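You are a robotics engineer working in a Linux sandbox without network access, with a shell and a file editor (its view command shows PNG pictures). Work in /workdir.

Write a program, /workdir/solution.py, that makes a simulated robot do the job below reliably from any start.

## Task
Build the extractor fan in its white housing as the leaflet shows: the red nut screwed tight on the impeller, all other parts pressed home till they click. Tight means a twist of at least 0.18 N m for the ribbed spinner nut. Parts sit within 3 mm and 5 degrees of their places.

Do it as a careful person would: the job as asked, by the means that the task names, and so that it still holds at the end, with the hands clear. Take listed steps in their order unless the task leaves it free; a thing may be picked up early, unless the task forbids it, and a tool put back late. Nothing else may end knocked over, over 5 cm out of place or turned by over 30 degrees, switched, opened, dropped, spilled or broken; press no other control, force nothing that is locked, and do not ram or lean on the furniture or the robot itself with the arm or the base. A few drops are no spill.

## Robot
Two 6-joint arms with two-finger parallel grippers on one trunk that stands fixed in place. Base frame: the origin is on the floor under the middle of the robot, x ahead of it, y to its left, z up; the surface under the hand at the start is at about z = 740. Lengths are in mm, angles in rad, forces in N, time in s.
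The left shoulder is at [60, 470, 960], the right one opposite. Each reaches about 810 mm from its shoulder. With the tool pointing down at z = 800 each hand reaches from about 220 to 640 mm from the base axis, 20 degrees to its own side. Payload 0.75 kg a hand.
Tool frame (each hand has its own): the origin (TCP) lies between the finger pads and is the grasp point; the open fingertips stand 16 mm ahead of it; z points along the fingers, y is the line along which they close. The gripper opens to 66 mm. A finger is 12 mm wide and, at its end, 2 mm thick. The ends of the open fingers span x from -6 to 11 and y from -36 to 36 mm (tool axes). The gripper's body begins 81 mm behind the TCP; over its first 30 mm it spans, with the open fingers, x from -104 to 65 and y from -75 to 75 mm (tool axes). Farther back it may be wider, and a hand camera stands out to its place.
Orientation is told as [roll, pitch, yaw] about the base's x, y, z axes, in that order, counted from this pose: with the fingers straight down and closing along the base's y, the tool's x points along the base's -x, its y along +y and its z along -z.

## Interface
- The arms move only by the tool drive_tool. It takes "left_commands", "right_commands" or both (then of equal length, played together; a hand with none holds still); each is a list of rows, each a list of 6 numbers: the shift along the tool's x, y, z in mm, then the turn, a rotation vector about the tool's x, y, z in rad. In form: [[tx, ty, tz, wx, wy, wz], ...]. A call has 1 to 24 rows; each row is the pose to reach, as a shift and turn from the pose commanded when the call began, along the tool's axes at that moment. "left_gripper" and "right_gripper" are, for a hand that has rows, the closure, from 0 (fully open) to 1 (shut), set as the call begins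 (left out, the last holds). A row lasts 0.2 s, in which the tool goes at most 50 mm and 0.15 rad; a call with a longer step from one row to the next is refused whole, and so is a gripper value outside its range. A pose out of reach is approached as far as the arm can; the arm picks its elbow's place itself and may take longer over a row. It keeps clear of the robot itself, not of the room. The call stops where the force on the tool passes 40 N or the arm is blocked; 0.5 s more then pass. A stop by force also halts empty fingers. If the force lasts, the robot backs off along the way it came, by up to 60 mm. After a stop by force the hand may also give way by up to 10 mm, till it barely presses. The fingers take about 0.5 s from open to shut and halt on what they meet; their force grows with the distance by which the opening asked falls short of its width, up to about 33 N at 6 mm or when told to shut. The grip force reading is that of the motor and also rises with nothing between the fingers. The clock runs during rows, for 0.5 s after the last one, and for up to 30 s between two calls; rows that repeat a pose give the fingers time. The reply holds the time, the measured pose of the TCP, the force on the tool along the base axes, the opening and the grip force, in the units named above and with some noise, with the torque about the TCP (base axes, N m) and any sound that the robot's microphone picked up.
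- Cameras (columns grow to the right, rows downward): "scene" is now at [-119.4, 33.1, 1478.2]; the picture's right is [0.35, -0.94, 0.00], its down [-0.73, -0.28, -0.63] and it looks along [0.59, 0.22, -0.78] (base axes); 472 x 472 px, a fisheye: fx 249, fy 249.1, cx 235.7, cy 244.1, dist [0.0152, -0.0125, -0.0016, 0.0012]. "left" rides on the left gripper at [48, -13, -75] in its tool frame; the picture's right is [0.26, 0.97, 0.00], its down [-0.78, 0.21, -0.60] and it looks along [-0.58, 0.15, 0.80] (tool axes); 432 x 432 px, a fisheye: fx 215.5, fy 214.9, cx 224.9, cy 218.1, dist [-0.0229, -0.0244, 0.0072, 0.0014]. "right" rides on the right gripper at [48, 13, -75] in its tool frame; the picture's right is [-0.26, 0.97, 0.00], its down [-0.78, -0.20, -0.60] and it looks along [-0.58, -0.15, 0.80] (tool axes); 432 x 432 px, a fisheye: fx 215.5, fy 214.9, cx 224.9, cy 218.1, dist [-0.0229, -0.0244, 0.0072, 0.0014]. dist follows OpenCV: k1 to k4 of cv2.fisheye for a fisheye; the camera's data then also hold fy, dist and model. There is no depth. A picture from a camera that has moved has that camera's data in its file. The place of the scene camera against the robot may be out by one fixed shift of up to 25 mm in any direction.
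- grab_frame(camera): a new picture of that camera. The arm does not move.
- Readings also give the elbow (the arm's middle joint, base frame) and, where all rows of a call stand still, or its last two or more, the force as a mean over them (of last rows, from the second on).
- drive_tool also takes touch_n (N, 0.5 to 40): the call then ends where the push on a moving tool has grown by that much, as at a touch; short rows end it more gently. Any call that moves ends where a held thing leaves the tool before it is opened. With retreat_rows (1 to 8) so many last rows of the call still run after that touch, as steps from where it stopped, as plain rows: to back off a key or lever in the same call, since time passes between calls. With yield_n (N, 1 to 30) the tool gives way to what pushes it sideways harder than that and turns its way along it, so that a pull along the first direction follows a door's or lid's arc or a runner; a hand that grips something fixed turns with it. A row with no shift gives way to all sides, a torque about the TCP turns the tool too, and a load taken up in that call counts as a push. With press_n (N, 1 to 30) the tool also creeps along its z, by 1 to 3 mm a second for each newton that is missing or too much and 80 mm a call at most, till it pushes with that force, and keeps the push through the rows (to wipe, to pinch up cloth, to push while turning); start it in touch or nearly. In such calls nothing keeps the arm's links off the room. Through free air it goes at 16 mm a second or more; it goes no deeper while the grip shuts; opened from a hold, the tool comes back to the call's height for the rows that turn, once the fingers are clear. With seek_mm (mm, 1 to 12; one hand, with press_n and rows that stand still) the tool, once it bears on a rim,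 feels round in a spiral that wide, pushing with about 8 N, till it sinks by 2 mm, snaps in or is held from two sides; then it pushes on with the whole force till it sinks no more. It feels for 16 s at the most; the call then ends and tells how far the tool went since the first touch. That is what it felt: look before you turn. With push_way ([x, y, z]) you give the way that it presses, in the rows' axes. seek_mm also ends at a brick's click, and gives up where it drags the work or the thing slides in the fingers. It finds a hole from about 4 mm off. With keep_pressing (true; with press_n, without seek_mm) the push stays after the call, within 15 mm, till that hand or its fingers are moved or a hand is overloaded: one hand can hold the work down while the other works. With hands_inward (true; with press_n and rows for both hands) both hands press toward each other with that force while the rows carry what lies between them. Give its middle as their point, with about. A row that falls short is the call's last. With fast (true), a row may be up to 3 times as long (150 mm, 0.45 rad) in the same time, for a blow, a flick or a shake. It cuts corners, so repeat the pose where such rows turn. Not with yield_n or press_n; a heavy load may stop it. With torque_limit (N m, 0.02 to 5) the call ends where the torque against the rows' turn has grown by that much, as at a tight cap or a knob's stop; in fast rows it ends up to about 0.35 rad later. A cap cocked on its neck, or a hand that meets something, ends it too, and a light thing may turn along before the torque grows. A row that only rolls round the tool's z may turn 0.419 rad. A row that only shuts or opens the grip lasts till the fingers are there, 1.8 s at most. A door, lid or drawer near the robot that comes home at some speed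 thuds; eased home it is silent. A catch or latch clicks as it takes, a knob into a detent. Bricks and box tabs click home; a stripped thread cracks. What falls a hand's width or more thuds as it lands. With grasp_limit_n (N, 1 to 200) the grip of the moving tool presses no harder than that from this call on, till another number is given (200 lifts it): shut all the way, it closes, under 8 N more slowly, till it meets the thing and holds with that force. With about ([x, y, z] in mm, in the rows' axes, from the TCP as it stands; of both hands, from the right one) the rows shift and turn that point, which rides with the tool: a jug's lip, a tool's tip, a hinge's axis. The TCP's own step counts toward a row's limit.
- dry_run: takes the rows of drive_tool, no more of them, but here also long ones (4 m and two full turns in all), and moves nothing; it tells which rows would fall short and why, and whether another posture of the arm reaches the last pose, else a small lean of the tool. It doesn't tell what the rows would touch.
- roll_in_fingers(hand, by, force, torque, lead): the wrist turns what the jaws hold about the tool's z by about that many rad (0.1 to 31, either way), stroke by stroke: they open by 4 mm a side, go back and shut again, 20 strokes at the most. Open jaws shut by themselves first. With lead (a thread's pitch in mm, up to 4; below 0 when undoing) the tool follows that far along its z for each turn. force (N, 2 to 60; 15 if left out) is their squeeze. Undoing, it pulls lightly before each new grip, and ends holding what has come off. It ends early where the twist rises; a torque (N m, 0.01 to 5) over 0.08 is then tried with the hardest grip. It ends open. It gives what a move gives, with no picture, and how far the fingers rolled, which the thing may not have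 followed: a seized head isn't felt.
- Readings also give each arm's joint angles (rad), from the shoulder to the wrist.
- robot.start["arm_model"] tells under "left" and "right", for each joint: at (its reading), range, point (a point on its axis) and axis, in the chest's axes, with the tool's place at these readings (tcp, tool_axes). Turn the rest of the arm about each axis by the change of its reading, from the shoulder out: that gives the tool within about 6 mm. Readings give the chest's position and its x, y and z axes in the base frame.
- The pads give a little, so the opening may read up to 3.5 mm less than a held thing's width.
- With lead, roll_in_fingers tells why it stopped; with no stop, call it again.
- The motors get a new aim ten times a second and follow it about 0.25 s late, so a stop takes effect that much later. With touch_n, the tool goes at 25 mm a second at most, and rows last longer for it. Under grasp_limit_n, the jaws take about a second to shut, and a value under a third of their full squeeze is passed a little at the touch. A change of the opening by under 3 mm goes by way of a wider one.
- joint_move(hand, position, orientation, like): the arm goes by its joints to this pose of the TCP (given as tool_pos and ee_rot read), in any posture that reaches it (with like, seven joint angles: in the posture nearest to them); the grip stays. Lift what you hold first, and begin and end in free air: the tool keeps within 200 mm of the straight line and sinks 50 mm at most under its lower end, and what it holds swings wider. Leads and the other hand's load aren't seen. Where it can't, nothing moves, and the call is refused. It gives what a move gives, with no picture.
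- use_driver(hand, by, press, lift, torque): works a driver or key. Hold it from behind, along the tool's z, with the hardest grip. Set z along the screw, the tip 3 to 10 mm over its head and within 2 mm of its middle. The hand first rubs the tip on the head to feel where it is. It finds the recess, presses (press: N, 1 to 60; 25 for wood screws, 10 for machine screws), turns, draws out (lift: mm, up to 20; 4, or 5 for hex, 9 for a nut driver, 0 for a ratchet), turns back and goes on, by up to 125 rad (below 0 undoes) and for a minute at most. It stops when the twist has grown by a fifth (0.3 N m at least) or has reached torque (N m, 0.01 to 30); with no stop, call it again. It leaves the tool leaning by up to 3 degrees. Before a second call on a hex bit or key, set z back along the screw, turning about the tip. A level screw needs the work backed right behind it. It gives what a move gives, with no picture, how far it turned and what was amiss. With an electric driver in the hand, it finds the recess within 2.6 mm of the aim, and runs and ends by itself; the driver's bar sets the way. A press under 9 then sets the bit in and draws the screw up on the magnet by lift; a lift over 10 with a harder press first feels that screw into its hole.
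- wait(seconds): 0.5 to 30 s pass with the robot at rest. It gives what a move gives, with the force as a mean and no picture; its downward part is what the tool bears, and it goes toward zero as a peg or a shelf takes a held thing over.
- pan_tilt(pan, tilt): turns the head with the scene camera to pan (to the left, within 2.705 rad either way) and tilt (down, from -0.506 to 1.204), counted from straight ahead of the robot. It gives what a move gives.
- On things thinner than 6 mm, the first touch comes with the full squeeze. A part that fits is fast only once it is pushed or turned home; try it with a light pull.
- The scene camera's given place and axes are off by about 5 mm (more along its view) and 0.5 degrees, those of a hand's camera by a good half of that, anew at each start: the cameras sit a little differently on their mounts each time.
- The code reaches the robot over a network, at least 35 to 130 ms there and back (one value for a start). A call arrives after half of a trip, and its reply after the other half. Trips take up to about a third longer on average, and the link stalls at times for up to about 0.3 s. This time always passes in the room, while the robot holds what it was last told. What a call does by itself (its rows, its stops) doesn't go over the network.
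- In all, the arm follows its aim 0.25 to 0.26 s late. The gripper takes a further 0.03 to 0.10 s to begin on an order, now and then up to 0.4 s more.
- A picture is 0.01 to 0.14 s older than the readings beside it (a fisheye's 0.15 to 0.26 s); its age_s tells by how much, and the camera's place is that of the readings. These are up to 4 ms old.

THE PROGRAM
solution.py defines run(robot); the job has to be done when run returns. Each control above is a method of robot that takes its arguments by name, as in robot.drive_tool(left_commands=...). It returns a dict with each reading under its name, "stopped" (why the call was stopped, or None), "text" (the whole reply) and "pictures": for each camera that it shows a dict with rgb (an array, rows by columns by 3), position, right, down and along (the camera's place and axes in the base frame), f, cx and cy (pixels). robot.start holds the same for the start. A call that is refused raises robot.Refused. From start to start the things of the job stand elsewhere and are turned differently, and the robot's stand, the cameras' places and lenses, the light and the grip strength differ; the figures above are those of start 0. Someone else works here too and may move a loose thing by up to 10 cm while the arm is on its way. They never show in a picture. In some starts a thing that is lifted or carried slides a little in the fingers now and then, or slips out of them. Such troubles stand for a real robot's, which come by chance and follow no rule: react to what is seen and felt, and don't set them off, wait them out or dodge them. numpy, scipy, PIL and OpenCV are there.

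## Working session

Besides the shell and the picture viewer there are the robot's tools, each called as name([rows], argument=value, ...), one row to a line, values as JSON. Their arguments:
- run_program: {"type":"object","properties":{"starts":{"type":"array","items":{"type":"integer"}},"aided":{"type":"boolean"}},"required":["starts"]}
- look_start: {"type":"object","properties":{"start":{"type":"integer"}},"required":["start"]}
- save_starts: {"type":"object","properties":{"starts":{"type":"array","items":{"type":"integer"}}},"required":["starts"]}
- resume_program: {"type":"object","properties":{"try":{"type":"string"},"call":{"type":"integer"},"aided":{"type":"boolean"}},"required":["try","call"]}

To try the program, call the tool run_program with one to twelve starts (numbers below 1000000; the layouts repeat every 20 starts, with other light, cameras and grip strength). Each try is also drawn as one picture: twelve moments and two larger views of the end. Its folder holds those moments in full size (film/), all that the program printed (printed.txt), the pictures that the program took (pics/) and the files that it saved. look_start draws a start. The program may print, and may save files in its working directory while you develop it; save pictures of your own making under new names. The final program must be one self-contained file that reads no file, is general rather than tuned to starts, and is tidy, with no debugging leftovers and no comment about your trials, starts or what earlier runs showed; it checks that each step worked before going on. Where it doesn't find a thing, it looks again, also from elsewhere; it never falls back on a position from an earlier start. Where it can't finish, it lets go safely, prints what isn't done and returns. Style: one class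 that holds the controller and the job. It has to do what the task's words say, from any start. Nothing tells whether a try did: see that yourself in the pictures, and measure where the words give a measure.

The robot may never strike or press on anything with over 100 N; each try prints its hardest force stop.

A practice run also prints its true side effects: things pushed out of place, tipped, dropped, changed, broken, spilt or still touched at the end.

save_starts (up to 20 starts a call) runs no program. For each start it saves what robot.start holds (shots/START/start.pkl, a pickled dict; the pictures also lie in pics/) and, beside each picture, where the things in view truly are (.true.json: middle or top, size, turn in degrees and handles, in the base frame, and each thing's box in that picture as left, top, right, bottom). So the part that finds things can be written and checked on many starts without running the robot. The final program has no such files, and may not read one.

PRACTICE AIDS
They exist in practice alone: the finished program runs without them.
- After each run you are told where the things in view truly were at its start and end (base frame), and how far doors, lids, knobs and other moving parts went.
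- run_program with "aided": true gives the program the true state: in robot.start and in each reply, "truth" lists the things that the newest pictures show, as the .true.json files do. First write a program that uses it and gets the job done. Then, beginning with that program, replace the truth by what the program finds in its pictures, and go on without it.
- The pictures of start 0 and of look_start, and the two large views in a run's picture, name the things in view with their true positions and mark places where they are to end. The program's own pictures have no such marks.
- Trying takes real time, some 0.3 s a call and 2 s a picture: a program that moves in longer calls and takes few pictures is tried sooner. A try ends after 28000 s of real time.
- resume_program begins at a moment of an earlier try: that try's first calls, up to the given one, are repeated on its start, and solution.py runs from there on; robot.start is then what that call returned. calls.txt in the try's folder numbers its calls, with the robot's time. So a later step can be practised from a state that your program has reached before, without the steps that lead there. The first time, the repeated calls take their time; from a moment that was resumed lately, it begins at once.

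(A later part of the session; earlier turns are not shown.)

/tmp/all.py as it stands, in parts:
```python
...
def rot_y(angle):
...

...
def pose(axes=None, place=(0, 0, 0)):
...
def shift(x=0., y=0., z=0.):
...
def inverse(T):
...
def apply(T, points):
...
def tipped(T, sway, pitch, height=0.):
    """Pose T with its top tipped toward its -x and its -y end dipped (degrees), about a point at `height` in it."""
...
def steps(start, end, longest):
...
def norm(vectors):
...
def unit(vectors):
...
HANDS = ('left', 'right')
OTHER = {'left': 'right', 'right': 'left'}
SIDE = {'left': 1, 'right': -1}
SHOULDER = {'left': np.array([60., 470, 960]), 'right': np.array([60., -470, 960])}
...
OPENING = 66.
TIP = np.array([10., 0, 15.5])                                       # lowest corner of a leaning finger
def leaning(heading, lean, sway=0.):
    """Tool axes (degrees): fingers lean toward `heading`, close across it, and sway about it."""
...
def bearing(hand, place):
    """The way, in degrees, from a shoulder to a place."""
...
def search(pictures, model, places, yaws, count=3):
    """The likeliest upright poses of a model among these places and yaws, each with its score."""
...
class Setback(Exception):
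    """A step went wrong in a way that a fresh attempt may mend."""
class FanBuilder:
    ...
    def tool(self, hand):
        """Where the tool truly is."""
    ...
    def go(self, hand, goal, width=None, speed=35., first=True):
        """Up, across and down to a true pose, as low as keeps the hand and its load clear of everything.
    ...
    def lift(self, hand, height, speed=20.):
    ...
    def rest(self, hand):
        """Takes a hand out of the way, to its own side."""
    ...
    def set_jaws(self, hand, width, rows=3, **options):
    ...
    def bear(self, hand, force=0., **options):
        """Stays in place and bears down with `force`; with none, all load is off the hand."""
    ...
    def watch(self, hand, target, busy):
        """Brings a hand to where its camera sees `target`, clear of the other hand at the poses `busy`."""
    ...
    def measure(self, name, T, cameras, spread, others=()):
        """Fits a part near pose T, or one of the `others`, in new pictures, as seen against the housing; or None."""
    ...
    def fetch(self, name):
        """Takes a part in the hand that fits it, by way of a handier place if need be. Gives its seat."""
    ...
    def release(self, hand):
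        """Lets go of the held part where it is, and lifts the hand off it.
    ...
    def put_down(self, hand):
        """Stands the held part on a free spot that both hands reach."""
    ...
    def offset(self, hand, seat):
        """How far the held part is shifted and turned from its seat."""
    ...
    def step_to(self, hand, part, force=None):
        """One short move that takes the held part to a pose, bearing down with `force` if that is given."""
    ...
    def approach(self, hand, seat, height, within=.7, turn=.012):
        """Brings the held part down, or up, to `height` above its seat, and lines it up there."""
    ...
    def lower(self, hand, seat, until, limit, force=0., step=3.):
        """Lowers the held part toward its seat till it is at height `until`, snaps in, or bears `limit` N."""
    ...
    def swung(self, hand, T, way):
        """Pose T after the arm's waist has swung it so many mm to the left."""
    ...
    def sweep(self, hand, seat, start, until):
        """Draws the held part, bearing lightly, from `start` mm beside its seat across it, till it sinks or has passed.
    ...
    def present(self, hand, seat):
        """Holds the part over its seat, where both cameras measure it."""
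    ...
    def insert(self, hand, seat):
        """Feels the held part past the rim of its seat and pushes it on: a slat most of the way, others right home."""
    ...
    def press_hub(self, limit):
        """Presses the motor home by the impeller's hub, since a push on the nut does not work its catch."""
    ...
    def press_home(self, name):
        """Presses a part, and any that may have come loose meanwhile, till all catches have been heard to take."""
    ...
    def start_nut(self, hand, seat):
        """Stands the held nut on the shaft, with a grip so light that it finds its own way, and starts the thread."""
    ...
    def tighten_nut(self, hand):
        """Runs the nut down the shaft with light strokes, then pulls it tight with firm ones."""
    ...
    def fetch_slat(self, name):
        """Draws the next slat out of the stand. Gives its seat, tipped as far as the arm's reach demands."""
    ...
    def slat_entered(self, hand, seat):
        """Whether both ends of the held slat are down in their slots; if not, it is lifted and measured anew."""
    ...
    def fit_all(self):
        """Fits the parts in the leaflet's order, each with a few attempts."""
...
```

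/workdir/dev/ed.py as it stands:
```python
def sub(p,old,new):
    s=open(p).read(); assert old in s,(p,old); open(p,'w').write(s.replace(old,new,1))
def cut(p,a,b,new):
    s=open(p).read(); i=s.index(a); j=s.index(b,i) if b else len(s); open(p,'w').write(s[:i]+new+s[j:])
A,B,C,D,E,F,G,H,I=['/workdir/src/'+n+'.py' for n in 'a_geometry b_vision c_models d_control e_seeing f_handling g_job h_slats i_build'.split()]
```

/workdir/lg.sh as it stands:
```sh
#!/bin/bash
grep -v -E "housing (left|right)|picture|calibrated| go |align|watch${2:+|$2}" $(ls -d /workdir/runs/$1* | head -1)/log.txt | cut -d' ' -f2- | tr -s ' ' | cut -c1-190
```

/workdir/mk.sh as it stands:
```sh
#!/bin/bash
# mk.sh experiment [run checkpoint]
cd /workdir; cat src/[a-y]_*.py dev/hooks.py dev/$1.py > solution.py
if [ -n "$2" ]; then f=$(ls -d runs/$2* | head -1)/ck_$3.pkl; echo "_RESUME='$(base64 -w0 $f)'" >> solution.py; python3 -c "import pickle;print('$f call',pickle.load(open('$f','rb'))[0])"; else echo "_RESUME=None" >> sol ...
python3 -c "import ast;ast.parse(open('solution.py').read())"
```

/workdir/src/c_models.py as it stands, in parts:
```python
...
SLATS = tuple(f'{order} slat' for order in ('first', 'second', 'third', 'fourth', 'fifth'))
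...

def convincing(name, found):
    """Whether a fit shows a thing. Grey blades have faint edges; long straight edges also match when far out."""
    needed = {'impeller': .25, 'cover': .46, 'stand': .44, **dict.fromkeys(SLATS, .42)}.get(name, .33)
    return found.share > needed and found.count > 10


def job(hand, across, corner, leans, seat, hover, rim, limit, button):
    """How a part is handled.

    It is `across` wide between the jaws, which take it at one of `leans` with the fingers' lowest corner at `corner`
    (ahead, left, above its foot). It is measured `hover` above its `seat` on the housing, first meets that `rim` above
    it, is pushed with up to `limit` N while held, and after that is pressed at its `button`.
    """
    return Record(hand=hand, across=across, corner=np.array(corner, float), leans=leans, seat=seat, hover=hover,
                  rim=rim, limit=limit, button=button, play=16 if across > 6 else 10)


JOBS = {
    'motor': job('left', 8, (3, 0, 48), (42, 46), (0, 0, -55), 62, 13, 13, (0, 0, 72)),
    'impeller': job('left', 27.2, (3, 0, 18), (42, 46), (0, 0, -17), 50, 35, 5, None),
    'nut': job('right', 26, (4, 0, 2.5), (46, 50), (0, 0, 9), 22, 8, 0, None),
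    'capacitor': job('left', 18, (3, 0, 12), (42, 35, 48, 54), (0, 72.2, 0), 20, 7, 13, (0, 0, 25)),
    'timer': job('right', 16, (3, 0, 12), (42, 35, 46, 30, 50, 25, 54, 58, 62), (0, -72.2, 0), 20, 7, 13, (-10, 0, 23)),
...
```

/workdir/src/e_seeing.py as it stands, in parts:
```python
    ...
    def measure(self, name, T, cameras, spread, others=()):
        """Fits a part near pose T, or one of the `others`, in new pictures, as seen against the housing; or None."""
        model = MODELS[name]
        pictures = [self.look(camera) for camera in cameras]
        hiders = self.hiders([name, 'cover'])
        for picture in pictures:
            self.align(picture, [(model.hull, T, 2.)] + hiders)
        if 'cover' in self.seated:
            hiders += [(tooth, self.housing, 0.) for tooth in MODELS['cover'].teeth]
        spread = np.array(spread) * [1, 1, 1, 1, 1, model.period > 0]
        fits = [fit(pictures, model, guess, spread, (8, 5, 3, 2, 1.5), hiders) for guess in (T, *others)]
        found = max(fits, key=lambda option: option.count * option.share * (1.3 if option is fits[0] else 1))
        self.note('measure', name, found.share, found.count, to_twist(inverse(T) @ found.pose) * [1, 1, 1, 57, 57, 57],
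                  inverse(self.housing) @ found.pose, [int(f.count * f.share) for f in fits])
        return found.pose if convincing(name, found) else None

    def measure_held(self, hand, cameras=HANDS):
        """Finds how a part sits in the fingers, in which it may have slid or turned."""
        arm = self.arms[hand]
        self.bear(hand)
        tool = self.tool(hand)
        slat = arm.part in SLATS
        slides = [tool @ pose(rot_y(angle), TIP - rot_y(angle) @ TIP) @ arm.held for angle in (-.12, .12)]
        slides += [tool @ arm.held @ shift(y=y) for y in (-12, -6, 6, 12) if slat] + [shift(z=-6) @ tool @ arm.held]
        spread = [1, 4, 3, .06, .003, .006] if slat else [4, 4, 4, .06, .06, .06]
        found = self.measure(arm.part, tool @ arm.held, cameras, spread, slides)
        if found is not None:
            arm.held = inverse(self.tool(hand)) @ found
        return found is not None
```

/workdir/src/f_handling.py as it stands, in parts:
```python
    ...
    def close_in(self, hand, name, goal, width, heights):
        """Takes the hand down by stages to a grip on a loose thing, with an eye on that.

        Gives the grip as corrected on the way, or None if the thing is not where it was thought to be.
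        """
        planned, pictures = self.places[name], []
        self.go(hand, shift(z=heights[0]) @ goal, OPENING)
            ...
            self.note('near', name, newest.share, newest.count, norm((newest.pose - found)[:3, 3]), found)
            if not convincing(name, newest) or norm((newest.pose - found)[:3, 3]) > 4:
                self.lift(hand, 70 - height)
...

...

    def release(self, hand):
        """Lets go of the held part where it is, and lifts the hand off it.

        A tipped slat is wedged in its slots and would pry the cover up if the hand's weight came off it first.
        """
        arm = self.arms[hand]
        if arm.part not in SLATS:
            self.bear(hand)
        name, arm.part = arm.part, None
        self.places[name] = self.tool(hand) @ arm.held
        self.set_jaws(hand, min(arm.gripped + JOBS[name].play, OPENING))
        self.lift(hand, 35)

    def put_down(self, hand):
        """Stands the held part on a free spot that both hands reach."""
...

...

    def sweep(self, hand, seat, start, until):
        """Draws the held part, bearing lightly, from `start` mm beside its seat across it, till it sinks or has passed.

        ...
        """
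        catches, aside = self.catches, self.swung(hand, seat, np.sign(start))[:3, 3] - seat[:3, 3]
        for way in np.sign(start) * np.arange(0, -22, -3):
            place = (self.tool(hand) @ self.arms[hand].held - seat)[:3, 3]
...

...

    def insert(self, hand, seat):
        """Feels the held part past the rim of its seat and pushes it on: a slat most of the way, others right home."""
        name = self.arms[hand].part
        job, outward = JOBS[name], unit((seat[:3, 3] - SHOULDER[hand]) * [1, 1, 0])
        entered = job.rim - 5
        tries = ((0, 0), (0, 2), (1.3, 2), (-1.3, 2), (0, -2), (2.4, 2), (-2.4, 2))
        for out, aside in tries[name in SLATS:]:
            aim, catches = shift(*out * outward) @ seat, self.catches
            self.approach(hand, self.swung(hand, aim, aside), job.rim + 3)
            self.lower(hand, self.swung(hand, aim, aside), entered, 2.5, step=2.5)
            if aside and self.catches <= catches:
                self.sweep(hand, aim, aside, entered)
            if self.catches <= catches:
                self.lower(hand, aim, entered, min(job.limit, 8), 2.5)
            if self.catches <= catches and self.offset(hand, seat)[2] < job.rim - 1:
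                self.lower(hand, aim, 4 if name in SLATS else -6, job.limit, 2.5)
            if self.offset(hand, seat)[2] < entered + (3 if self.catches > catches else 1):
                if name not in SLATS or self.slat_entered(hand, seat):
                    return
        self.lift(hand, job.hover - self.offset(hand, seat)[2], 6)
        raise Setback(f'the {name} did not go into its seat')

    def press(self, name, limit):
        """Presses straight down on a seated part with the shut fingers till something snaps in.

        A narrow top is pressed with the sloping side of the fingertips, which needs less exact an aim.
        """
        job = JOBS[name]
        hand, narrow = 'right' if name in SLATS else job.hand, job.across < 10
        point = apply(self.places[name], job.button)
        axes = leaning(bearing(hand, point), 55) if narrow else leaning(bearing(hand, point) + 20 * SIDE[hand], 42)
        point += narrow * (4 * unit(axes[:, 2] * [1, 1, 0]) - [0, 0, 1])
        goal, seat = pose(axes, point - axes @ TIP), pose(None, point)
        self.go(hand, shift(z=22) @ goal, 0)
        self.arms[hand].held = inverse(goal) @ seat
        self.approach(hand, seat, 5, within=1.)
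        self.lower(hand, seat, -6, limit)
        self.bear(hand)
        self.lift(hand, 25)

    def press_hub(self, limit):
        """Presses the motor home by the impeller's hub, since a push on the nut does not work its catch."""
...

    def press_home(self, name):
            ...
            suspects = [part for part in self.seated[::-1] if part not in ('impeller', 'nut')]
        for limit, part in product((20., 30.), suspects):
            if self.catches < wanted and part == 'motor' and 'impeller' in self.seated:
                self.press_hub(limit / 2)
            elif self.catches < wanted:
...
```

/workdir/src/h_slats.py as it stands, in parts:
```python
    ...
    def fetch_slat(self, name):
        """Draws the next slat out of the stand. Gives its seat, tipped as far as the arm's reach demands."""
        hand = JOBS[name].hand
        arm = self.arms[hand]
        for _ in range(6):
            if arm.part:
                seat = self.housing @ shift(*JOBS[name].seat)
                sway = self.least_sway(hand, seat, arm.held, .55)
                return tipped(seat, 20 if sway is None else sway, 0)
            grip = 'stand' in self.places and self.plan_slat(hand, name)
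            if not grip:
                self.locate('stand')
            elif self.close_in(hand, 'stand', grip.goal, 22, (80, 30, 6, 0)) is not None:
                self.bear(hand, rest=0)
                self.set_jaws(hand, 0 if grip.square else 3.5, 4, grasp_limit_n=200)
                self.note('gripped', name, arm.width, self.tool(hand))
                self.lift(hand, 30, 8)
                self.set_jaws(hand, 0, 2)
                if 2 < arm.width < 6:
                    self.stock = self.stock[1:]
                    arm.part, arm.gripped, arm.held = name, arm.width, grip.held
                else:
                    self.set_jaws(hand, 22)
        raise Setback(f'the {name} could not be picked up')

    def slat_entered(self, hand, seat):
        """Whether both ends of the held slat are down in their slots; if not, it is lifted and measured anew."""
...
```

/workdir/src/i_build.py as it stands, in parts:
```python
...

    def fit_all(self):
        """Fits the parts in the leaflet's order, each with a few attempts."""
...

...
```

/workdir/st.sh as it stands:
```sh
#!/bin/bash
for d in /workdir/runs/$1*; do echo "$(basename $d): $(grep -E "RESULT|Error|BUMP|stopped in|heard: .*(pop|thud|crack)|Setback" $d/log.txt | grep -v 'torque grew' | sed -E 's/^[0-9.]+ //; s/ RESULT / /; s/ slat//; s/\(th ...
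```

View /workdir/v/a.png

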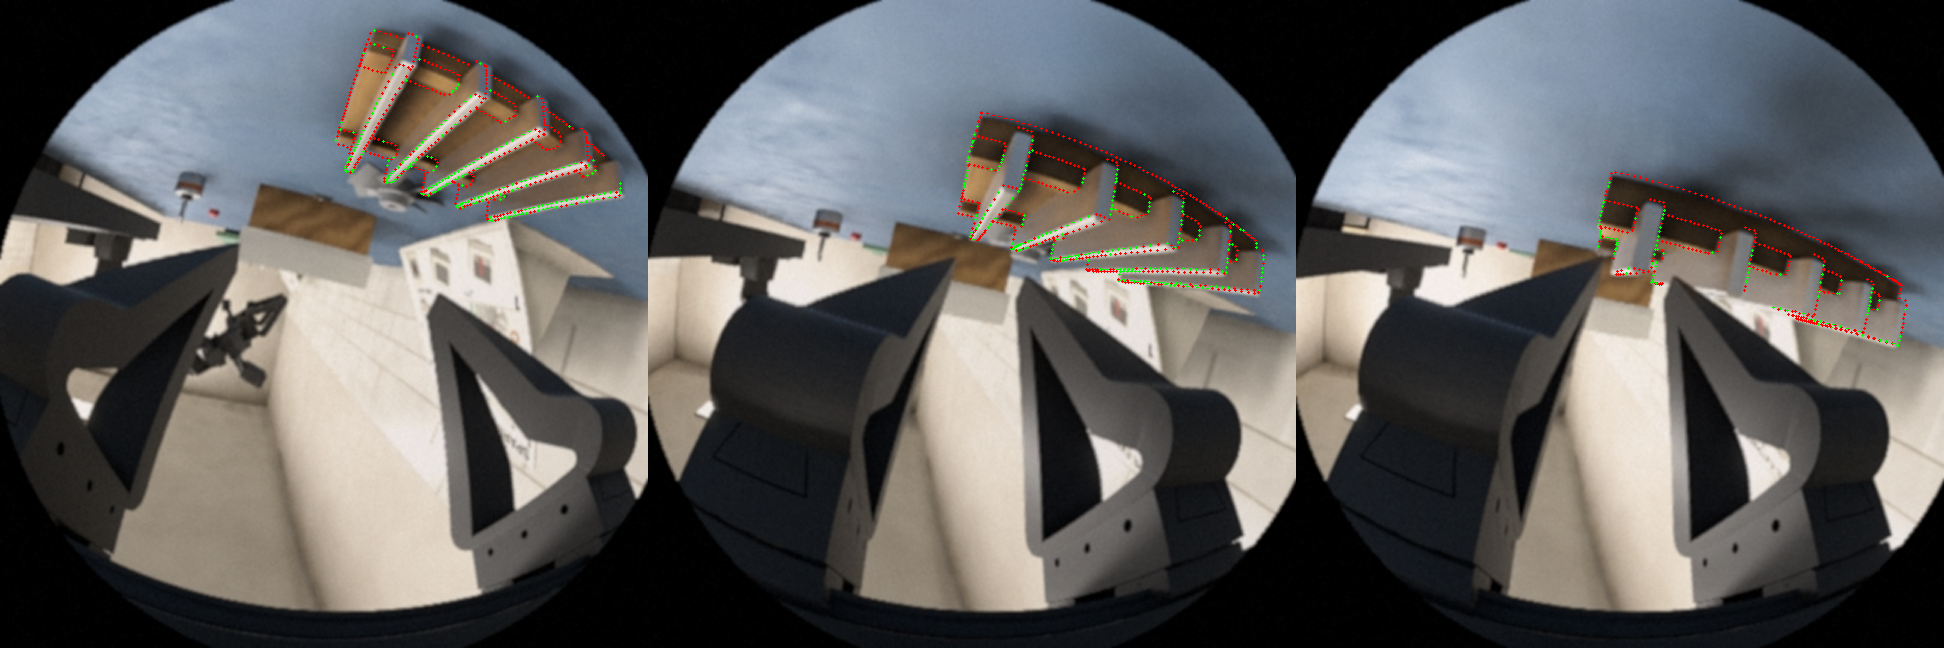

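```bash
cd /workdir && ./lg.sh 048_start6 "near|spot" | tail -42 | cut -c1-140; ./lg.sh 048_start6 "near|spot" | sed -n '/c790 /,/RESULT second/p' | cut -c1-110
```

```text
c1200 sweep 0 [ 1.69 0.02 12.77]
c1201 sweep -3 [ 1.03 0.43 12.15]
c1202 sweep -6 [-2.31 -1.9 11.01]
c1203 sweep -9 [-3.01 -2.39 6.88]
c1204 lower 2.50 [-1.79 -2.83 6.81 -0.39 0.09 -0.13] 3.80
c1205 lower 4 [-1.49 -2.75 6.81 -0.44 -0.06 -0.25] 3.80
 truth slat 542 -4 852 y-90 t6
c1207 measure fifth slat 0.82 65 [ 0.03 -0.5 -0.32 -5.41 0.01 0.01] T[-38.5 -4.1 35.5 -5.9 -0. -0.2] [53]
c1215 settled left 2 [ 0.21 0.11 0.67 -0.11 -0.03 -0.18]
 truth slat 542 -1 872 y-90 t6
c1220 measure fifth slat 0.68 135 [ 0.03 -1.12 1.03 -5.9 0.01 -0.18] T[-38.8 -1.3 55.9 -5.7 0.2 -0.1] [91, 102, 9, 19, 16, 56, 53, 34]
c1223 settled left 1 [-0.09 0.09 1.34 0.06 0.01 -0.07]
c1224 lower 0.00 [-0.27 -0.43 11.14 -0.21 0.02 0.05] 3.80
c1225 lower 0 [-0.22 0.07 9.41 0.18 -0.11 -0.01] 3.80
c1226 lower 0 [-0.46 -0.18 6.9 -0.2 -0.07 -0.08] 3.80
c1226 sweep 0 [0.93 1.25 6.9 ]
c1227 lower 2.50 [ 0.93 1.11 6.6 -0.08 -0.12 0.06] 3.80
 c1228 !! heard: snap
c1228 lower 4 [0.16 0.55 1.25 0.2 0.2 0.2 ] 3.80
 truth slat 542 0 846 y-90 t0
c1230 measure fifth slat 0.34 25 [-0. 0.04 -0.57 0.94 -0. -0. ] T[-38.8 1.5 29.7 1.1 0.2 0.2] [8]
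 c1231 !! heard: pop
c1237 settled left 1 [ 0.84 -0.97 -0.04 -0.23 -0.13 0.11]
 truth slat 540 1 866 y-90 t2
 truth slat 540 1 867 y-90 t2
c1242 measure fifth slat 0.70 136 [-0.11 -0.56 0.14 0.6 0. -0.29] T[-40.2 1.5 50.1 1. 0.2 -0.4] [95, 21, 71, 37, 37, 66, 41, 26]
c1250 settled left 7 [ 0.53 0.18 1.47 -0.19 -0.44 -0.31]
c1251 lower 0.00 [-0.05 -0.06 12.72 0.15 0.03 0.15] 3.80
c1252 lower 0.00 [-0.16 1.25 7.78 -0.21 0.1 0.23] 3.80
c1252 sweep 0 [-1.54 -0.18 7.78]
c1253 lower 2.50 [-0.97 -0.03 6.58 -0.15 0.02 0.26] 3.80
c1254 lower 2.50 [-0.68 -0.24 6.48 -0.16 0.02 0.25] 3.80
c1255 lower 4 [-0.4 -0.46 6.49 -0.16 0.02 0.14] 3.80
 truth slat 542 -2 852 y-90 t6
c1257 measure fifth slat 0.68 54 [ 0.04 -0.84 0.28 -5.31 0.01 0.02] T[-38.4 -1.3 35.8 -5.5 0. 0.2] [36]
c1265 settled left 2 [ 1.06 -0.71 1.82 -0.28 -0.35 -0.19]
 truth slat 541 -1 869 y-90 t5
c1270 measure fifth slat 0.62 121 [-0.17 -2.14 0.55 -6.9 -0.17 -0.27] T[-40. -1.6 53. -6.7 0.2 -0. ] [46, 75, 38, 19, 34, 26, 34, 56]
c1279 settled left 8 [ 2.37 -1.38 5.79 0.37 0.41 -0.38]
 c1280 !! heard: pop
c1280 Setback the fifth slat slipped out of the fingers
experiment:1720 build:1662 fit_all:1635 fit_part:1613 fetch_slat:1581 plan_slat:1559 Error IndexError('tuple index out of range')
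c790 measure second slat 0.52 115 [-0.01 0.27 2.07 -0.34 0.01 -0.08] T[19. 0.3 31.1 -0.3 0. -0.1] [60]
c796 settled right 2 [ 0.04 -0.57 -1.21 -0.05 0.19 -0.2 ]
c797 lower 0.00 [-0.27 0.25 5.2 -0.03 -0.11 0.2 ] 0.00
c798 lower 0.00 [ 0.55 -0.41 3.65 0.21 0.02 -0.36] 0.00
c799 lower 0.00 [ 0.44 0.04 2.17 -0.01 -0.24 -0.04] 0.00
c800 lower 0.00 [ 0.61 0.44 1.89 0.04 -0.36 0.03] 0.00
 c801 !! heard: snap
c801 lower 2.50 [ 0.57 -0.4 0.9 -0.01 -0.1 0.17] 0.00
 c803 !! heard: pop
c807 settled right 1 [ 0.75 -0.45 0.17 0.14 -0.25 -0. ]
c808 lower 0.00 [ 0.73 0.93 3.66 0.16 -0.07 -0.1 ] 0.00
c809 lower 0.00 [ 0.9 0.58 2.76 0.16 -0.19 -0.15] 0.00
c810 lower 2.50 [ 0.82 0.21 1.39 0.11 -0.41 0.1 ] 0.00
c811 lower 2.50 [ 0.83 0.22 1.4 0.11 -0.42 0.22] 0.00
c812 lower 5.00 [ 0.53 0.13 1.57 0.05 -0.25 0.06] 0.00
c813 lower 7.50 [-0.36 -0.61 1.53 -0.39 0.07 0.11] 0.00
c814 lower 10.00 [-0.31 -0.71 1.3 -0.36 -0.27 -0.22] 0.00
c815 lower 12.50 [-0.27 -0.68 1.36 -0.12 -0.07 0.05] 0.00
c816 lower 15.62 [-0.65 -0.99 1.42 -0.17 0.05 -0.34] 0.00
c817 lower 19.53 [-0.76 -1.13 1.33 -0.4 0.07 -0.01] 0.00
c818 lower 20.00 [-0.69 -1.13 1.21 0.05 0.16 -0.68] 0.00
c823 settled right 0 [-0.9 0.56 -1.32 0.18 -0.02 0.35]
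c824 lower 0.00 [ 0.11 -1.09 3.05 -0.11 -0.07 -0.27] 0.00
c825 lower 0 [ 1.39 1.26 3.54 0.5 -0.63 0.27] 0.00
c826 lower 2.50 [ 0.9 -1.03 0.35 0.08 -0.11 -0.49] 0.00
c827 lower 0.00 [ 2.01 0.35 0.26 0.2 -0.44 0.07] 0.00
c828 lower 2.50 [ 0.93 -1.03 0.49 -0.07 -0.29 -0.14] 0.00
c829 lower 5.00 [ 0.83 -1.13 0.49 -0.07 0.12 -0.08] 0.00
c830 lower 7.50 [ 0.66 -1.3 0.42 -0.37 0.23 -0.2 ] 0.00
c831 lower 10.00 [ 0.61 -1.4 0.37 -0.12 0.4 -0.12] 0.00
 c832 !! heard: pop
c832 lower 12.50 [ 0.1 -1.84 0.43 -0.17 0.45 -0.3 ] 0.00
c833 lower 15.62 [-0.42 -2.42 0.62 -0.37 0.64 -0.16] 0.00
c834 lower 19.53 [-0.69 -2.89 0.73 -0.75 0.91 -0.34] 0.00
 c835 !! stopped in row 2 (right hand): the force on the tool passed its limit at 40 N (the readings are from 
c835 lower 20.00 [ 0.69 -4.13 1.09 -0.56 0.92 -0.27] 0.00
c842 settled right 1 [ 0.37 -0.18 -0.11 0.26 -0.09 0.07]
c843 lower 0.00 [ 1.11 -1.18 2.73 0.22 -0.17 0.01] 0.00
 c844 !! heard: snap
c844 lower 0.00 [ 0.69 -0.91 0.94 -0.14 -0.12 -0.15] 0.00
c850 settled right 1 [ 0.35 -0.27 -1.35 -0.08 -0.03 0.12]
c851 lower 0.00 [ 0.39 -0.59 4.29 0.17 -0.2 0.07] 0.00
c852 lower 0.00 [ 0.3 -0.8 2.36 -0.09 -0.24 0.01] 0.00
 c853 !! heard: snap
c853 lower 0.00 [-0.07 1.09 1.58 -0.06 -0.42 0.3 ] 0.00
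c855 RESULT second slat 3
```

```bash
cd /workdir && python3 - <<'EOF'
import glob,re,collections
S=collections.defaultdict(list); Pp=collections.defaultdict(list)
for f in sorted(glob.glob('runs/0[34]*/log.txt')):
    L=open(f).read().split('\n'); 
    for i,l in enumerate(L):
        if 'heard: snap' in l or 'heard: pop' in l:
            m=re.search(r'lower (\S+) .*\] (\S+)$',L[i+1]) or re.search(r'(sweep|settled|go|stroke|tq|measure|checkpoint|picture|RESULT)()',L[i+1])
            nxt=next((re.search(r'RESULT (\S+)',x)[1] for x in L[i:] if 'RESULT' in x),'?')
            nxt='slat' if nxt in('first','second','third','fourth','fifth') else nxt
            if m: (S if 'snap' in l else Pp)[nxt,'held' if m[2] and float(m[2])>1 else 'press' if m[2] else ''].append(m[1].rstrip('0').rstrip('.') or '0')
for k in sorted(S): print('snap',k,dict(collections.Counter(S[k])))
for k in sorted(Pp): print('pop',k,dict(collections.Counter(Pp[k])))
EOF
```

```text
snap ('?', '') {'settled': 1}
snap ('?', 'held') {'0': 8, '5': 2, '2.5': 9, '4': 1}
snap ('capacitor', 'held') {'5': 4, '8': 2, '7.5': 2, '2.5': 1}
snap ('cover', 'held') {'0': 5, '2.5': 4}
snap ('motor', 'held') {'2.5': 11, '5': 1}
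snap ('nut', '') {'stroke': 16, 'settled': 2}
snap ('nut', 'held') {'0': 2, '2.5': 4}
snap ('slat', '') {'settled': 1}
snap ('slat', 'held') {'0': 2}
snap ('slat', 'press') {'2.5': 14, '0': 18, '10': 1}
snap ('switch', 'held') {'5': 3, '7.5': 1, '2.5': 2}
snap ('timer', 'held') {'5': 3, '2.5': 4, '8': 1}
pop ('?', '') {'stroke': 7, 'measure': 1, 'go': 1}
pop ('nut', '') {'stroke': 17}
pop ('slat', '') {'go': 3, 'checkpoint': 6}
pop ('slat', 'press') {'10': 1, '12.5': 1}
```

```bash
cd /workdir/dev && cat > x.py <<'EOF'
from ed import *
# convincing with leniency
cut(C,"def convincing(","def job(",'''def convincing(name, found, strictness=1.):
    """Whether a fit shows a thing. Grey blades have faint edges; long straight edges also match when far out."""
    needed = {'impeller': .25, 'cover': .46, 'stand': .44, **dict.fromkeys(SLATS, .38)}.get(name, .33)
    return found.share > needed * strictness and found.count > 10


''')
sub(F,"if not convincing(name, newest) or norm((newest.pose - found)[:3, 3]) > 4:",
      "shaded = name == 'stand' and len(pictures) > 1\n            if not convincing(name, newest, .5 if shaded else 1) or norm((newest.pose - found)[:3, 3]) > 4:")
cut(F,"    def release(","    def put_down(",'''    def release(self, hand):
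        """Lets go of the held part where it is, and lifts the hand off it.

        A tipped slat is wedged in its slots and would pry the cover up if the hand's weight came off it first.
        """
        arm = self.arms[hand]
        self.bear(hand, 2.5 * (arm.part in SLATS))
        name, arm.part = arm.part, None
        self.places[name] = self.tool(hand) @ arm.held
        self.set_jaws(hand, min(arm.gripped + JOBS[name].play, OPENING))
        self.lift(hand, 35)

''')
sub(F,"def sweep(self, hand, seat, start, until):","def sweep(self, hand, seat, start, until, pull=21):")
sub(F,"np.arange(0, -22, -3)","np.arange(0, -pull - 1, -3)")
cut(F,"    def insert(","    def press_hub(",'''    def insert(self, hand, seat):
        """Feels the held part past the rim of its seat and pushes it home."""
        name = self.arms[hand].part
        job, outward = JOBS[name], unit((seat[:3, 3] - SHOULDER[hand]) * [1, 1, 0])
        entered = job.rim - 5
        for out, aside in ((0, 0), (0, 2), (1.3, 2), (-1.3, 2), (0, -2), (2.4, 2), (-2.4, 2)):
            aim, catches = shift(*out * outward) @ seat, self.catches
            self.approach(hand, self.swung(hand, aim, aside), job.rim + 3)
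            self.lower(hand, self.swung(hand, aim, aside), entered, 2.5, step=2.5)
            if aside and self.catches <= catches:
                self.sweep(hand, aim, aside, entered)
            if self.catches <= catches:
                self.lower(hand, aim, entered, min(job.limit, 8), 2.5)
            if self.catches <= catches and self.offset(hand, seat)[2] < job.rim - 1:
                self.lower(hand, aim, -6, job.limit, 2.5)
            if self.offset(hand, seat)[2] < entered + (3 if self.catches > catches else 1):
                return
        self.lift(hand, job.hover - self.offset(hand, seat)[2], 6)
        raise Setback(f'the {name} did not go into its seat')

    def press(self, name, limit, drag=0):
        """Presses on a seated part with the shut fingers till something snaps in, after drawing it `drag` mm left.

        A narrow top is pressed with the sloping side of the fingertips, which needs less exact an aim.
        """
        job = JOBS[name]
        hand, narrow = 'right' if name in SLATS else job.hand, job.across < 10
        point = apply(self.places[name], job.button)
        axes = leaning(bearing(hand, point), 55) if narrow else leaning(bearing(hand, point) + 20 * SIDE[hand], 42)
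        point += narrow * (4 * unit(axes[:, 2] * [1, 1, 0]) - [0, 0, 1])
        goal, seat = pose(axes, point - axes @ TIP), pose(None, point)
        self.go(hand, shift(z=25) @ goal, 0)
        self.arms[hand].held = inverse(goal) @ seat
        self.approach(hand, seat, 11 if drag else 5, within=1.)
        self.lower(hand, seat, -6, limit)
        for way in steps(0, drag, 3) if drag else ():
            self.step_to(hand, shift(y=way, z=self.offset(hand, seat)[2] - 1) @ seat, limit)
        self.bear(hand)
        self.lift(hand, 25)

''')
sub(F,"product((20., 30.), suspects)","product((10., 16.), suspects)")
sub(F,"self.press_hub(limit / 2)","self.press_hub(limit)")
cut(E,"        slides = [tool @ pose(rot_y(angle)","        spread = [1, 4",'''        slides = [shift(z=z) @ tool @ pose(rot_y(angle), TIP - rot_y(angle) @ TIP) @ arm.held @ shift(y=y)
                  for z, angle, y in product((0, -5), (0, -.11, .11), (0, -9, 9) if slat else (0,))][1:]
''')
sub(E,"(1.3 if option is fits[0] else 1)","(1.2 if option is fits[0] else 1)")
cut(H,"    def slat_entered(",None,'''    def slat_ends(self, name, seat, cameras):
        """How high a slat's left and right ends stand over their places, or None if it isn't seen at its slots."""
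        guesses = [shift(y=(left - right) / 8, z=(left + right) / 2) @ tipped(seat, 0, (left - right) / 2.1)
                   for left, right in product((2, 6, 10, 14), repeat=2)]
        found = self.measure(name, guesses[0], cameras, [.6, 1.5, 2, .04, .003, .003], guesses[1:])
        return None if found is None else apply(inverse(seat) @ found, [[0, 60, 0], [0, -60, 0]])[:, 2]

    def insert_slat(self, hand, seat):
        """Dips the held slat's far end into its slot, and slides it on till the near end drops in too."""
        name = self.arms[hand].part
        job = JOBS[name]
        for out in (0, 0, 1.3, -1.3):
            aim = shift(x=out) @ seat
            dipped = tipped(aim, 0, 2.5)
            self.present(hand, seat)
            self.approach(hand, self.swung(hand, dipped, 2.5), job.rim + 6)
            self.lower(hand, self.swung(hand, dipped, 2.5), 5, 2.5, step=2.5)
            self.sweep(hand, dipped, 2.5, 5, pull=9)
            self.lower(hand, aim, 4, job.limit, 2.5)
            self.bear(hand, 2.5)
            ends = self.slat_ends(name, seat, [OTHER[hand]])
            self.note('ends', ends, self.offset(hand, seat)[2])
            if self.offset(hand, seat)[2] < 5 if ends is None else ends.max() < job.rim - 3:
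                return
            self.lift(hand, 22, 5)
        raise Setback(f'the {name} did not go into its slots')

    def fit_slat(self, name):
        """Takes a slat from the stand to its slots, and sees to it that both of its ends are down in them."""
        job = JOBS[name]
        seat = self.housing @ shift(*job.seat)
        if name in self.places:
            self.rest(job.hand)
            self.watch(OTHER[job.hand], seat[:3, 3], [])
        else:
            self.insert_slat(job.hand, self.fetch_slat(name))
            self.release(job.hand)
        ends = self.slat_ends(name, seat, HANDS)
        self.note('ends', ends)
        if ends is None:
            raise Setback(f'the {name} is not in its slots')
        self.places[name] = seat
        if ends.max() > job.rim - 3:
            self.press(name, 4., drag=9 * np.sign(ends[1] - ends[0]))
            raise Setback(f'the {name} caught on the rim of a slot')
''')
cut(I,"        hand = JOBS[name].hand\n        if name not in self.seated:","    def fit_all(",'''        hand = JOBS[name].hand
        if name not in self.seated:
            if name in SLATS:
                self.fit_slat(name)
            else:
                seat = self.fetch(name)
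                self.present(hand, seat)
                if name == 'nut':
                    self.start_nut(hand, seat)
                else:
                    self.insert(hand, seat)
                    self.release(hand)
                    self.places[name] = self.housing @ shift(*JOBS[name].seat)
            self.seated.append(name)
            self.note('checkpoint', name.split()[0] + 'in')
        if name == 'nut':
            self.tighten_nut(hand)
        if name == 'impeller':
            self.measure(name, self.places[name], HANDS, [3, 3, 3, .05, .05, .05])
        self.press_home(name)

''')
EOF
python3 x.py; grep -h "measure impeller" ../runs/044*/log.txt ../runs/037*/log.txt | awk '{$1="";print}' | grep -E "\] \[[0-9]+\]$" | cut -c1-120 | head -12; cd ..; ./mk.sh e19 048_start6 cover
```

```text
 c174 measure impeller 0.55 334 [-0.05 -0.11 -1.17 0.39 0.1 3.76] T[ -0.1 -0.1 -18.2 0.4 0.1 3.8] [185]
 c183 measure impeller 0.28 169 [ 1.72 -0.52 -1.06 -0.81 -3.12 0.16] T[ 1.7 -0.5 -18.1 -0.8 -3.1 0.2] [46]
 c169 measure impeller 0.56 327 [-0.61 0.61 -1.06 0.25 0.11 2.94] T[ -0.6 0.6 -18.1 0.3 0.1 3. ] [181]
 c175 measure impeller 0.32 194 [ 1.86 0. -1.23 -1.13 -2.57 5.54] T[ 1.9 0. -18.2 -1.1 -2.6 5.6] [61]
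 c183 measure impeller 0.53 317 [-0.03 -0.32 -1.16 -0.08 -0.28 6.93] T[ -0. -0.3 -18.2 -0.1 -0.3 7. ] [166]
 c177 measure impeller 0.47 279 [ 0.75 0.17 -0.82 -0.3 -0.48 8.48] T[ 0.7 0.2 -17.8 -0.3 -0.5 8.5] [130]
 c170 measure impeller 0.33 194 [-0.06 -0.46 -0.4 -0.67 -1.91 -3.99] T[ -0.1 -0.5 -17.4 -0.7 -1.9 -4. ] [64]
 c169 measure impeller 0.53 312 [ 0.18 0.68 -0.8 0.3 -0.17 2.05] T[ 0.2 0.7 -17.8 0.3 -0.2 2.1] [166]
 c177 measure impeller 0.27 162 [ 1.24 -0.72 -0.73 -0.86 -2.92 5.42] T[ 1.2 -0.7 -17.7 -0.9 -2.9 5.4] [43]
 c165 measure impeller 0.22 134 [-0.33 0.8 -0.23 -0.74 0.13 -5.45] T[ -0.3 0.8 -17.2 -0.7 0.1 -5.5] [29]
 c174 measure impeller 0.25 155 [ 0.9 -0.46 -1.26 -0.27 -2.53 -1.89] T[ 0.9 -0.5 -18.3 -0.3 -2.5 -1.9] [38]
runs/048_start6/ck_cover.pkl call 125
```

```bash
cd /workdir && for f in runs/044*/log.txt runs/037*/log.txt; do grep -B3 "checkpoint impellerin" $f | grep lower | tail -1 | cut -c1-90; done; cd dev; python3 - <<'EOF'
from ed import *
sub(I,"""        if name == 'impeller':
            self.measure(name, self.places[name], HANDS, [3, 3, 3, .05, .05, .05])
""","")
sub(F,"""            if self.offset(hand, seat)[2] < entered + (3 if self.catches > catches else 1):""",
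"""            if self.offset(hand, seat)[2] < (3.5 if name == 'impeller' else entered + (3 if self.catches > catches else 1)):""")
EOF
cd ..; ./mk.sh e19 048_start6 cover
```

```text
227.7 c166 lower 5.00 [ 0.59 -0.29 -2.71  0.04  0.39  0.14] 23.20
232.2 c175 lower 5.00 [ 0.69  0.04 -1.09  0.08 -0.16 -0.3 ] 23.20
217.4 c161 lower 5.00 [-0.03  0.07 -1.35  0.18  0.37  0.09] 23.20
230.0 c167 lower 5.00 [-0.32 -0.68 -1.32 -0.17  0.27 -0.04] 23.20
225.9 c175 lower 5.00 [ 0.83 -0.53 -2.06 -0.2   0.09  0.28] 23.20
222.7 c169 lower 5.00 [ 0.42 -0.88 -1.17 -0.26 -0.27  0.11] 23.00
204.3 c162 lower 5.00 [ 0.01  0.76 -0.55  0.17  0.06 -0.  ] 24.90
210.2 c161 lower 5.00 [ 0.48 -0.66 -1.01 -0.26 -0.08 -0.02] 23.20
220.8 c169 lower 5.00 [-0.16 -0.17 -0.8   0.15  0.11 -0.11] 23.20
203.3 c157 lower 5.00 [-0.4   0.6  -0.74  0.25  0.01 -0.15] 24.90
225.6 c166 lower 5.00 [ 0.71  0.74 -1.59  0.1  -0.12  0.03] 24.80
runs/048_start6/ck_cover.pkl call 125
```

resume_program(try="048_start6", call=125, aided=true)

```text
start 6: the program ran to its end; ended at 531 s after 301 calls; force stops 0; side effects: none; picture: runs/049_start6/film.png
truly, at the start (base frame, mm): fan impeller middle [619.0, 243.0, 753.0], turned -87.0 degrees; fan motor middle [397.0, 56.0, 776.0], turned -114.0 degrees; ribbed spinner nut middle [400.0, -266.0, 748.0], turned -53.0 degrees; capacitor middle [556.0, -420.0, 752.0], turned -97.0 degrees; timer module middle [670.0, -276.0, 752.0], turned -83.0 degrees; switch module middle [603.0, -441.0, 752.0], turned -114.0 degrees; fan cover middle [535.0, -255.0, 761.0], turned -89.0 degrees; grille slat middle [543.0, 369.0, 760.0], turned -80.0 degrees; grille slat middle [571.0, 374.0, 760.0], turned -80.0 degrees; grille slat middle [598.0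, 379.0, 760.0], turned -80.0 degrees; grille slat middle [626.0, 384.0, 760.0], turned -80.0 degrees; grille slat middle [654.0, 389.0, 760.0], turned -80.0 degrees; slat stand middle [598.0, 379.0, 748.0], turned -80.0 degrees
truly, at the end (base frame, mm): fan impeller middle [619.0, 243.0, 753.0], turned -87.0 degrees; fan motor middle [397.0, 56.0, 776.0], turned -114.0 degrees; ribbed spinner nut middle [400.0, -266.0, 748.0], turned -53.0 degrees; timer module middle [670.0, -276.0, 752.0], turned -83.0 degrees; switch module middle [603.0, -441.0, 752.0], turned -114.0 degrees; fan cover middle [580.0, 0.0, 827.0], turned -90.0 degrees; grille slat middle [618.0, 0.0, 846.0], turned -90.0 degrees; grille slat middle [599.0, 0.0, 846.0], turned -90.0 degrees; grille slat middle [580.0, 0.0, 846.0], turned -90.0 degrees; grille slat middle [561.0, 0.0, 846.0], turned -90.0 degrees; grille slat middle [542.0, 0.0, 846.0], turned -90.0 degrees; leaflet middle [860.0, 104.0, 873.0], turned -77.0 degrees; slat stand middle [596.0, 379.0, 748.0], turned -81.0 degrees
```

```bash
cd /workdir; ./st.sh 049; ./lg.sh 049 "near|spot|truth|checkpoint|measure" | cut -c1-100 | grep -v "settled" | head -90
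```

```text
049_start6: c192 first 2;c253 second 3; c298 !! heard: pop;c326 third 4;c374 fourth 5;c425 fifth 6;
c137 gripped first slat 4.10 T[539.7 426.4 776.3 80.6 95.5 -48. ]
c157 lower 0.00 [ 2.46 0.64 15.25 0.06 0.05 0.02] 4.10
c158 lower 0 [ 2.84 -0.16 14.55 -0.28 0.12 0.01] 4.10
c159 lower 2.50 [-0.12 1.12 9.61 0.31 0.07 0.14] 4.10
c160 lower 0.00 [ 0.29 1.05 10.38 -0.13 0.03 0.06] 4.10
c161 lower 2.50 [ 0.17 0.92 10.04 -0.08 -0.08 -0.14] 4.10
c161 sweep 0.00 [0.02 2.4 9.95]
c162 sweep -3.00 [-0.03 1.68 10. ]
c163 sweep -6.00 [ 0.42 -0.35 8.81]
c164 sweep -9.00 [ 0.11 -0.41 8.62]
c166 lower 2.50 [ 2.05 0.05 5.6 -0.2 -0.06 0.09] 4.10
c167 lower 2.50 [ 2.06 0.24 3.91 -0.14 0.07 0.4 ] 4.10
c170 ends [4.38 7.05] 3.36
c177 ends [1.69 2.05]
c189 lower 0.00 [ 1.03 0.11 4.03 0.04 -0.6 0.03] 0.00
 c190 !! heard: snap
c190 lower 2.50 [ 0.58 -2.4 0.68 -0.18 0.41 -0.05] 0.00
c192 RESULT first slat 2
c205 gripped second slat 4.10 T[568.4 431.2 778.7 80.3 95.4 -48.8]
c222 lower 0.00 [-0.34 0.15 17.44 -0.12 0.24 0.09] 4.10
c223 lower 2.50 [-1.57 2.82 9.28 0.48 0.46 -0.07] 4.10
c224 lower 0.00 [-0.38 1.07 9.98 -0.09 -0.05 -0.24] 4.10
c225 lower 2.50 [-0.84 1.09 10.41 -0.57 0.26 -0.1 ] 4.10
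c225 sweep 0.00 [ 0.8 2.53 10.45]
c226 sweep -3.00 [ 1.16 2.05 10.15]
c227 sweep -6.00 [0.65 1.58 9.75]
c228 sweep -9.00 [0.4 0.48 9.28]
c230 lower 2.50 [-0.76 -1.13 9.01 -0.48 -0.15 -0.18] 4.10
c231 lower 4 [-0.23 -1.01 6.27 -0.25 0.04 0.04] 4.10
c232 lower 1.50 [-0.05 -1.09 5.38 -0.15 -0.04 -0.1 ] 4.10
c233 lower 4.00 [-0.13 -1.02 5.01 0.02 0.09 -0.01] 4.10
c236 ends [5.31 1.31] 5.37
c243 ends [1.68 1.87]
c249 lower 0.00 [-0.2 -0.77 2.35 -0.08 0.28 -0.05] 0.00
c250 lower 0 [ 0.76 -0.73 1.47 0.02 -0.04 -0.08] 0.00
 c251 !! heard: snap
c251 lower 2.50 [ 0.99 -0.64 0.65 0.25 -0.07 0.16] 0.00
c253 RESULT second slat 3
c266 gripped third slat 4.10 T[601.5 401.5 777.4 80.6 95.3 -48.4]
c283 lower 0.00 [ 0.24 0.95 16.44 -0.29 0.03 -0.08] 4.10
c284 lower 0 [-0.58 0.25 15.41 -0.17 -0.04 -0.21] 4.10
c285 lower 0 [-1.39 0.53 9.39 0.23 0.29 -0.35] 4.10
c286 lower 0 [-0.97 0. 8.41 -0.14 0.15 -0.15] 4.10
c287 lower 0 [-0.61 0.15 8.47 -0.03 -0.42 -0.39] 4.10
c288 lower 2.50 [-0.55 -0.14 8.05 -0.25 -0.13 -0.21] 4.10
c288 sweep 0.00 [1.12 1.37 8.04]
c289 sweep -3.00 [1.17 1.44 7.47]
c290 sweep -6.00 [1.24 0.5 7.71]
c291 sweep -9.00 [-0.48 -0.3 6.09]
 c293 !! heard: snap
c293 lower 2.50 [ 0.12 -0.25 1.03 -0.13 0.34 0.12] 4.10
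c296 ends [1.49 1.54] 0.73
 c298 !! heard: pop
c303 ends [2.13 2.1 ]
c311 lower 0.00 [ 0.61 -0.62 1.7 0.06 -0.07 -0.34] 0.00
c312 lower 0 [ 1.15 -0.7 0.84 0.43 0.05 0.13] 0.00
c313 lower 2.50 [ 1.15 -0.66 0.75 -0.07 -0.08 0.1 ] 0.00
c314 lower 5.00 [ 1.14 -0.69 0.57 0.31 0.11 -0.14] 0.00
c315 lower 7.50 [-0.01 -0.86 0.57 -0.17 0.36 -0.19] 0.00
c316 lower 10.00 [-0.09 -0.97 0.52 -0.09 0.51 -0.01] 0.00
c323 lower 0.00 [0.75 0.25 1.88 0.12 0.15 0.05] 0.00
 c324 !! heard: snap
c324 lower 0 [ 1.49 0.67 1.38 0.3 -0.33 -0.1 ] 0.00
c326 RESULT third slat 4
c340 gripped fourth slat 4.10 T[631.7 390.8 777.6 83.6 97.9 -46.1]
c358 lower 0.00 [-0.61 1.74 17.44 0.05 -0.36 -0.2 ] 4.10
c359 lower 0 [-1.03 1.35 14.52 0.16 -0.1 -0.19] 4.10
c360 lower 0 [-1.23 0.5 13.87 -0.17 0.22 -0.05] 4.10
c361 lower 2.50 [-1.27 0.24 9.92 0.07 -0.13 -0.25] 4.10
c362 lower 0.00 [-1.14 0.15 5.59 0.07 0.27 -0.2 ] 4.10
 c363 !! heard: snap
c363 lower 0 [-1.88 -0.06 1.54 -0.4 0.33 -0.27] 4.10
c363 sweep 0.00 [-0.18 1.71 1.54]
c366 ends [-0.34 0.6 ] 1.32
c373 ends [0.65 1.26]
c374 RESULT fourth slat 5
c387 gripped fifth slat 4.10 T[657.6 390.4 777. 91. 107. -38.8]
c405 lower 0.00 [-0.36 0.52 22.28 0.07 -0.28 -0.39] 3.80
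c406 lower 2.50 [-0.6 2.08 20.47 0.14 0.24 -0.19] 3.80
c407 lower 2.50 [-2.61 2.09 9.42 0.5 0.72 -0.53] 3.80
c408 lower 0.00 [-0.91 0.62 9.44 0.01 -0.1 -0.65] 3.80
c409 lower 2.50 [-1.82 0.69 7.4 0.02 0.04 -0.36] 3.80
c410 lower 0.00 [-1.4 0.5 7.73 -0.2 0.04 -0.36] 3.80
c411 lower 2.50 [-1.48 -0.28 6.45 -0.03 0.01 -0.21] 3.80
c412 lower 2.50 [-1.34 -0.71 6.49 -0.15 -0.02 -0.11] 3.80
c412 sweep 0.00 [0.39 0.8 6.45]
c413 sweep -3.00 [-0.06 0.72 6.24]
c414 sweep -6.00 [-0.59 1.27 1.88]
 c415 !! heard: snap
c417 ends [0.04 0.91] 0.95
```

```bash
cd /workdir && sed -i 's/pull=9)/pull=12)/' src/h_slats.py && ./mk.sh e14
```

```text
(no output)
```

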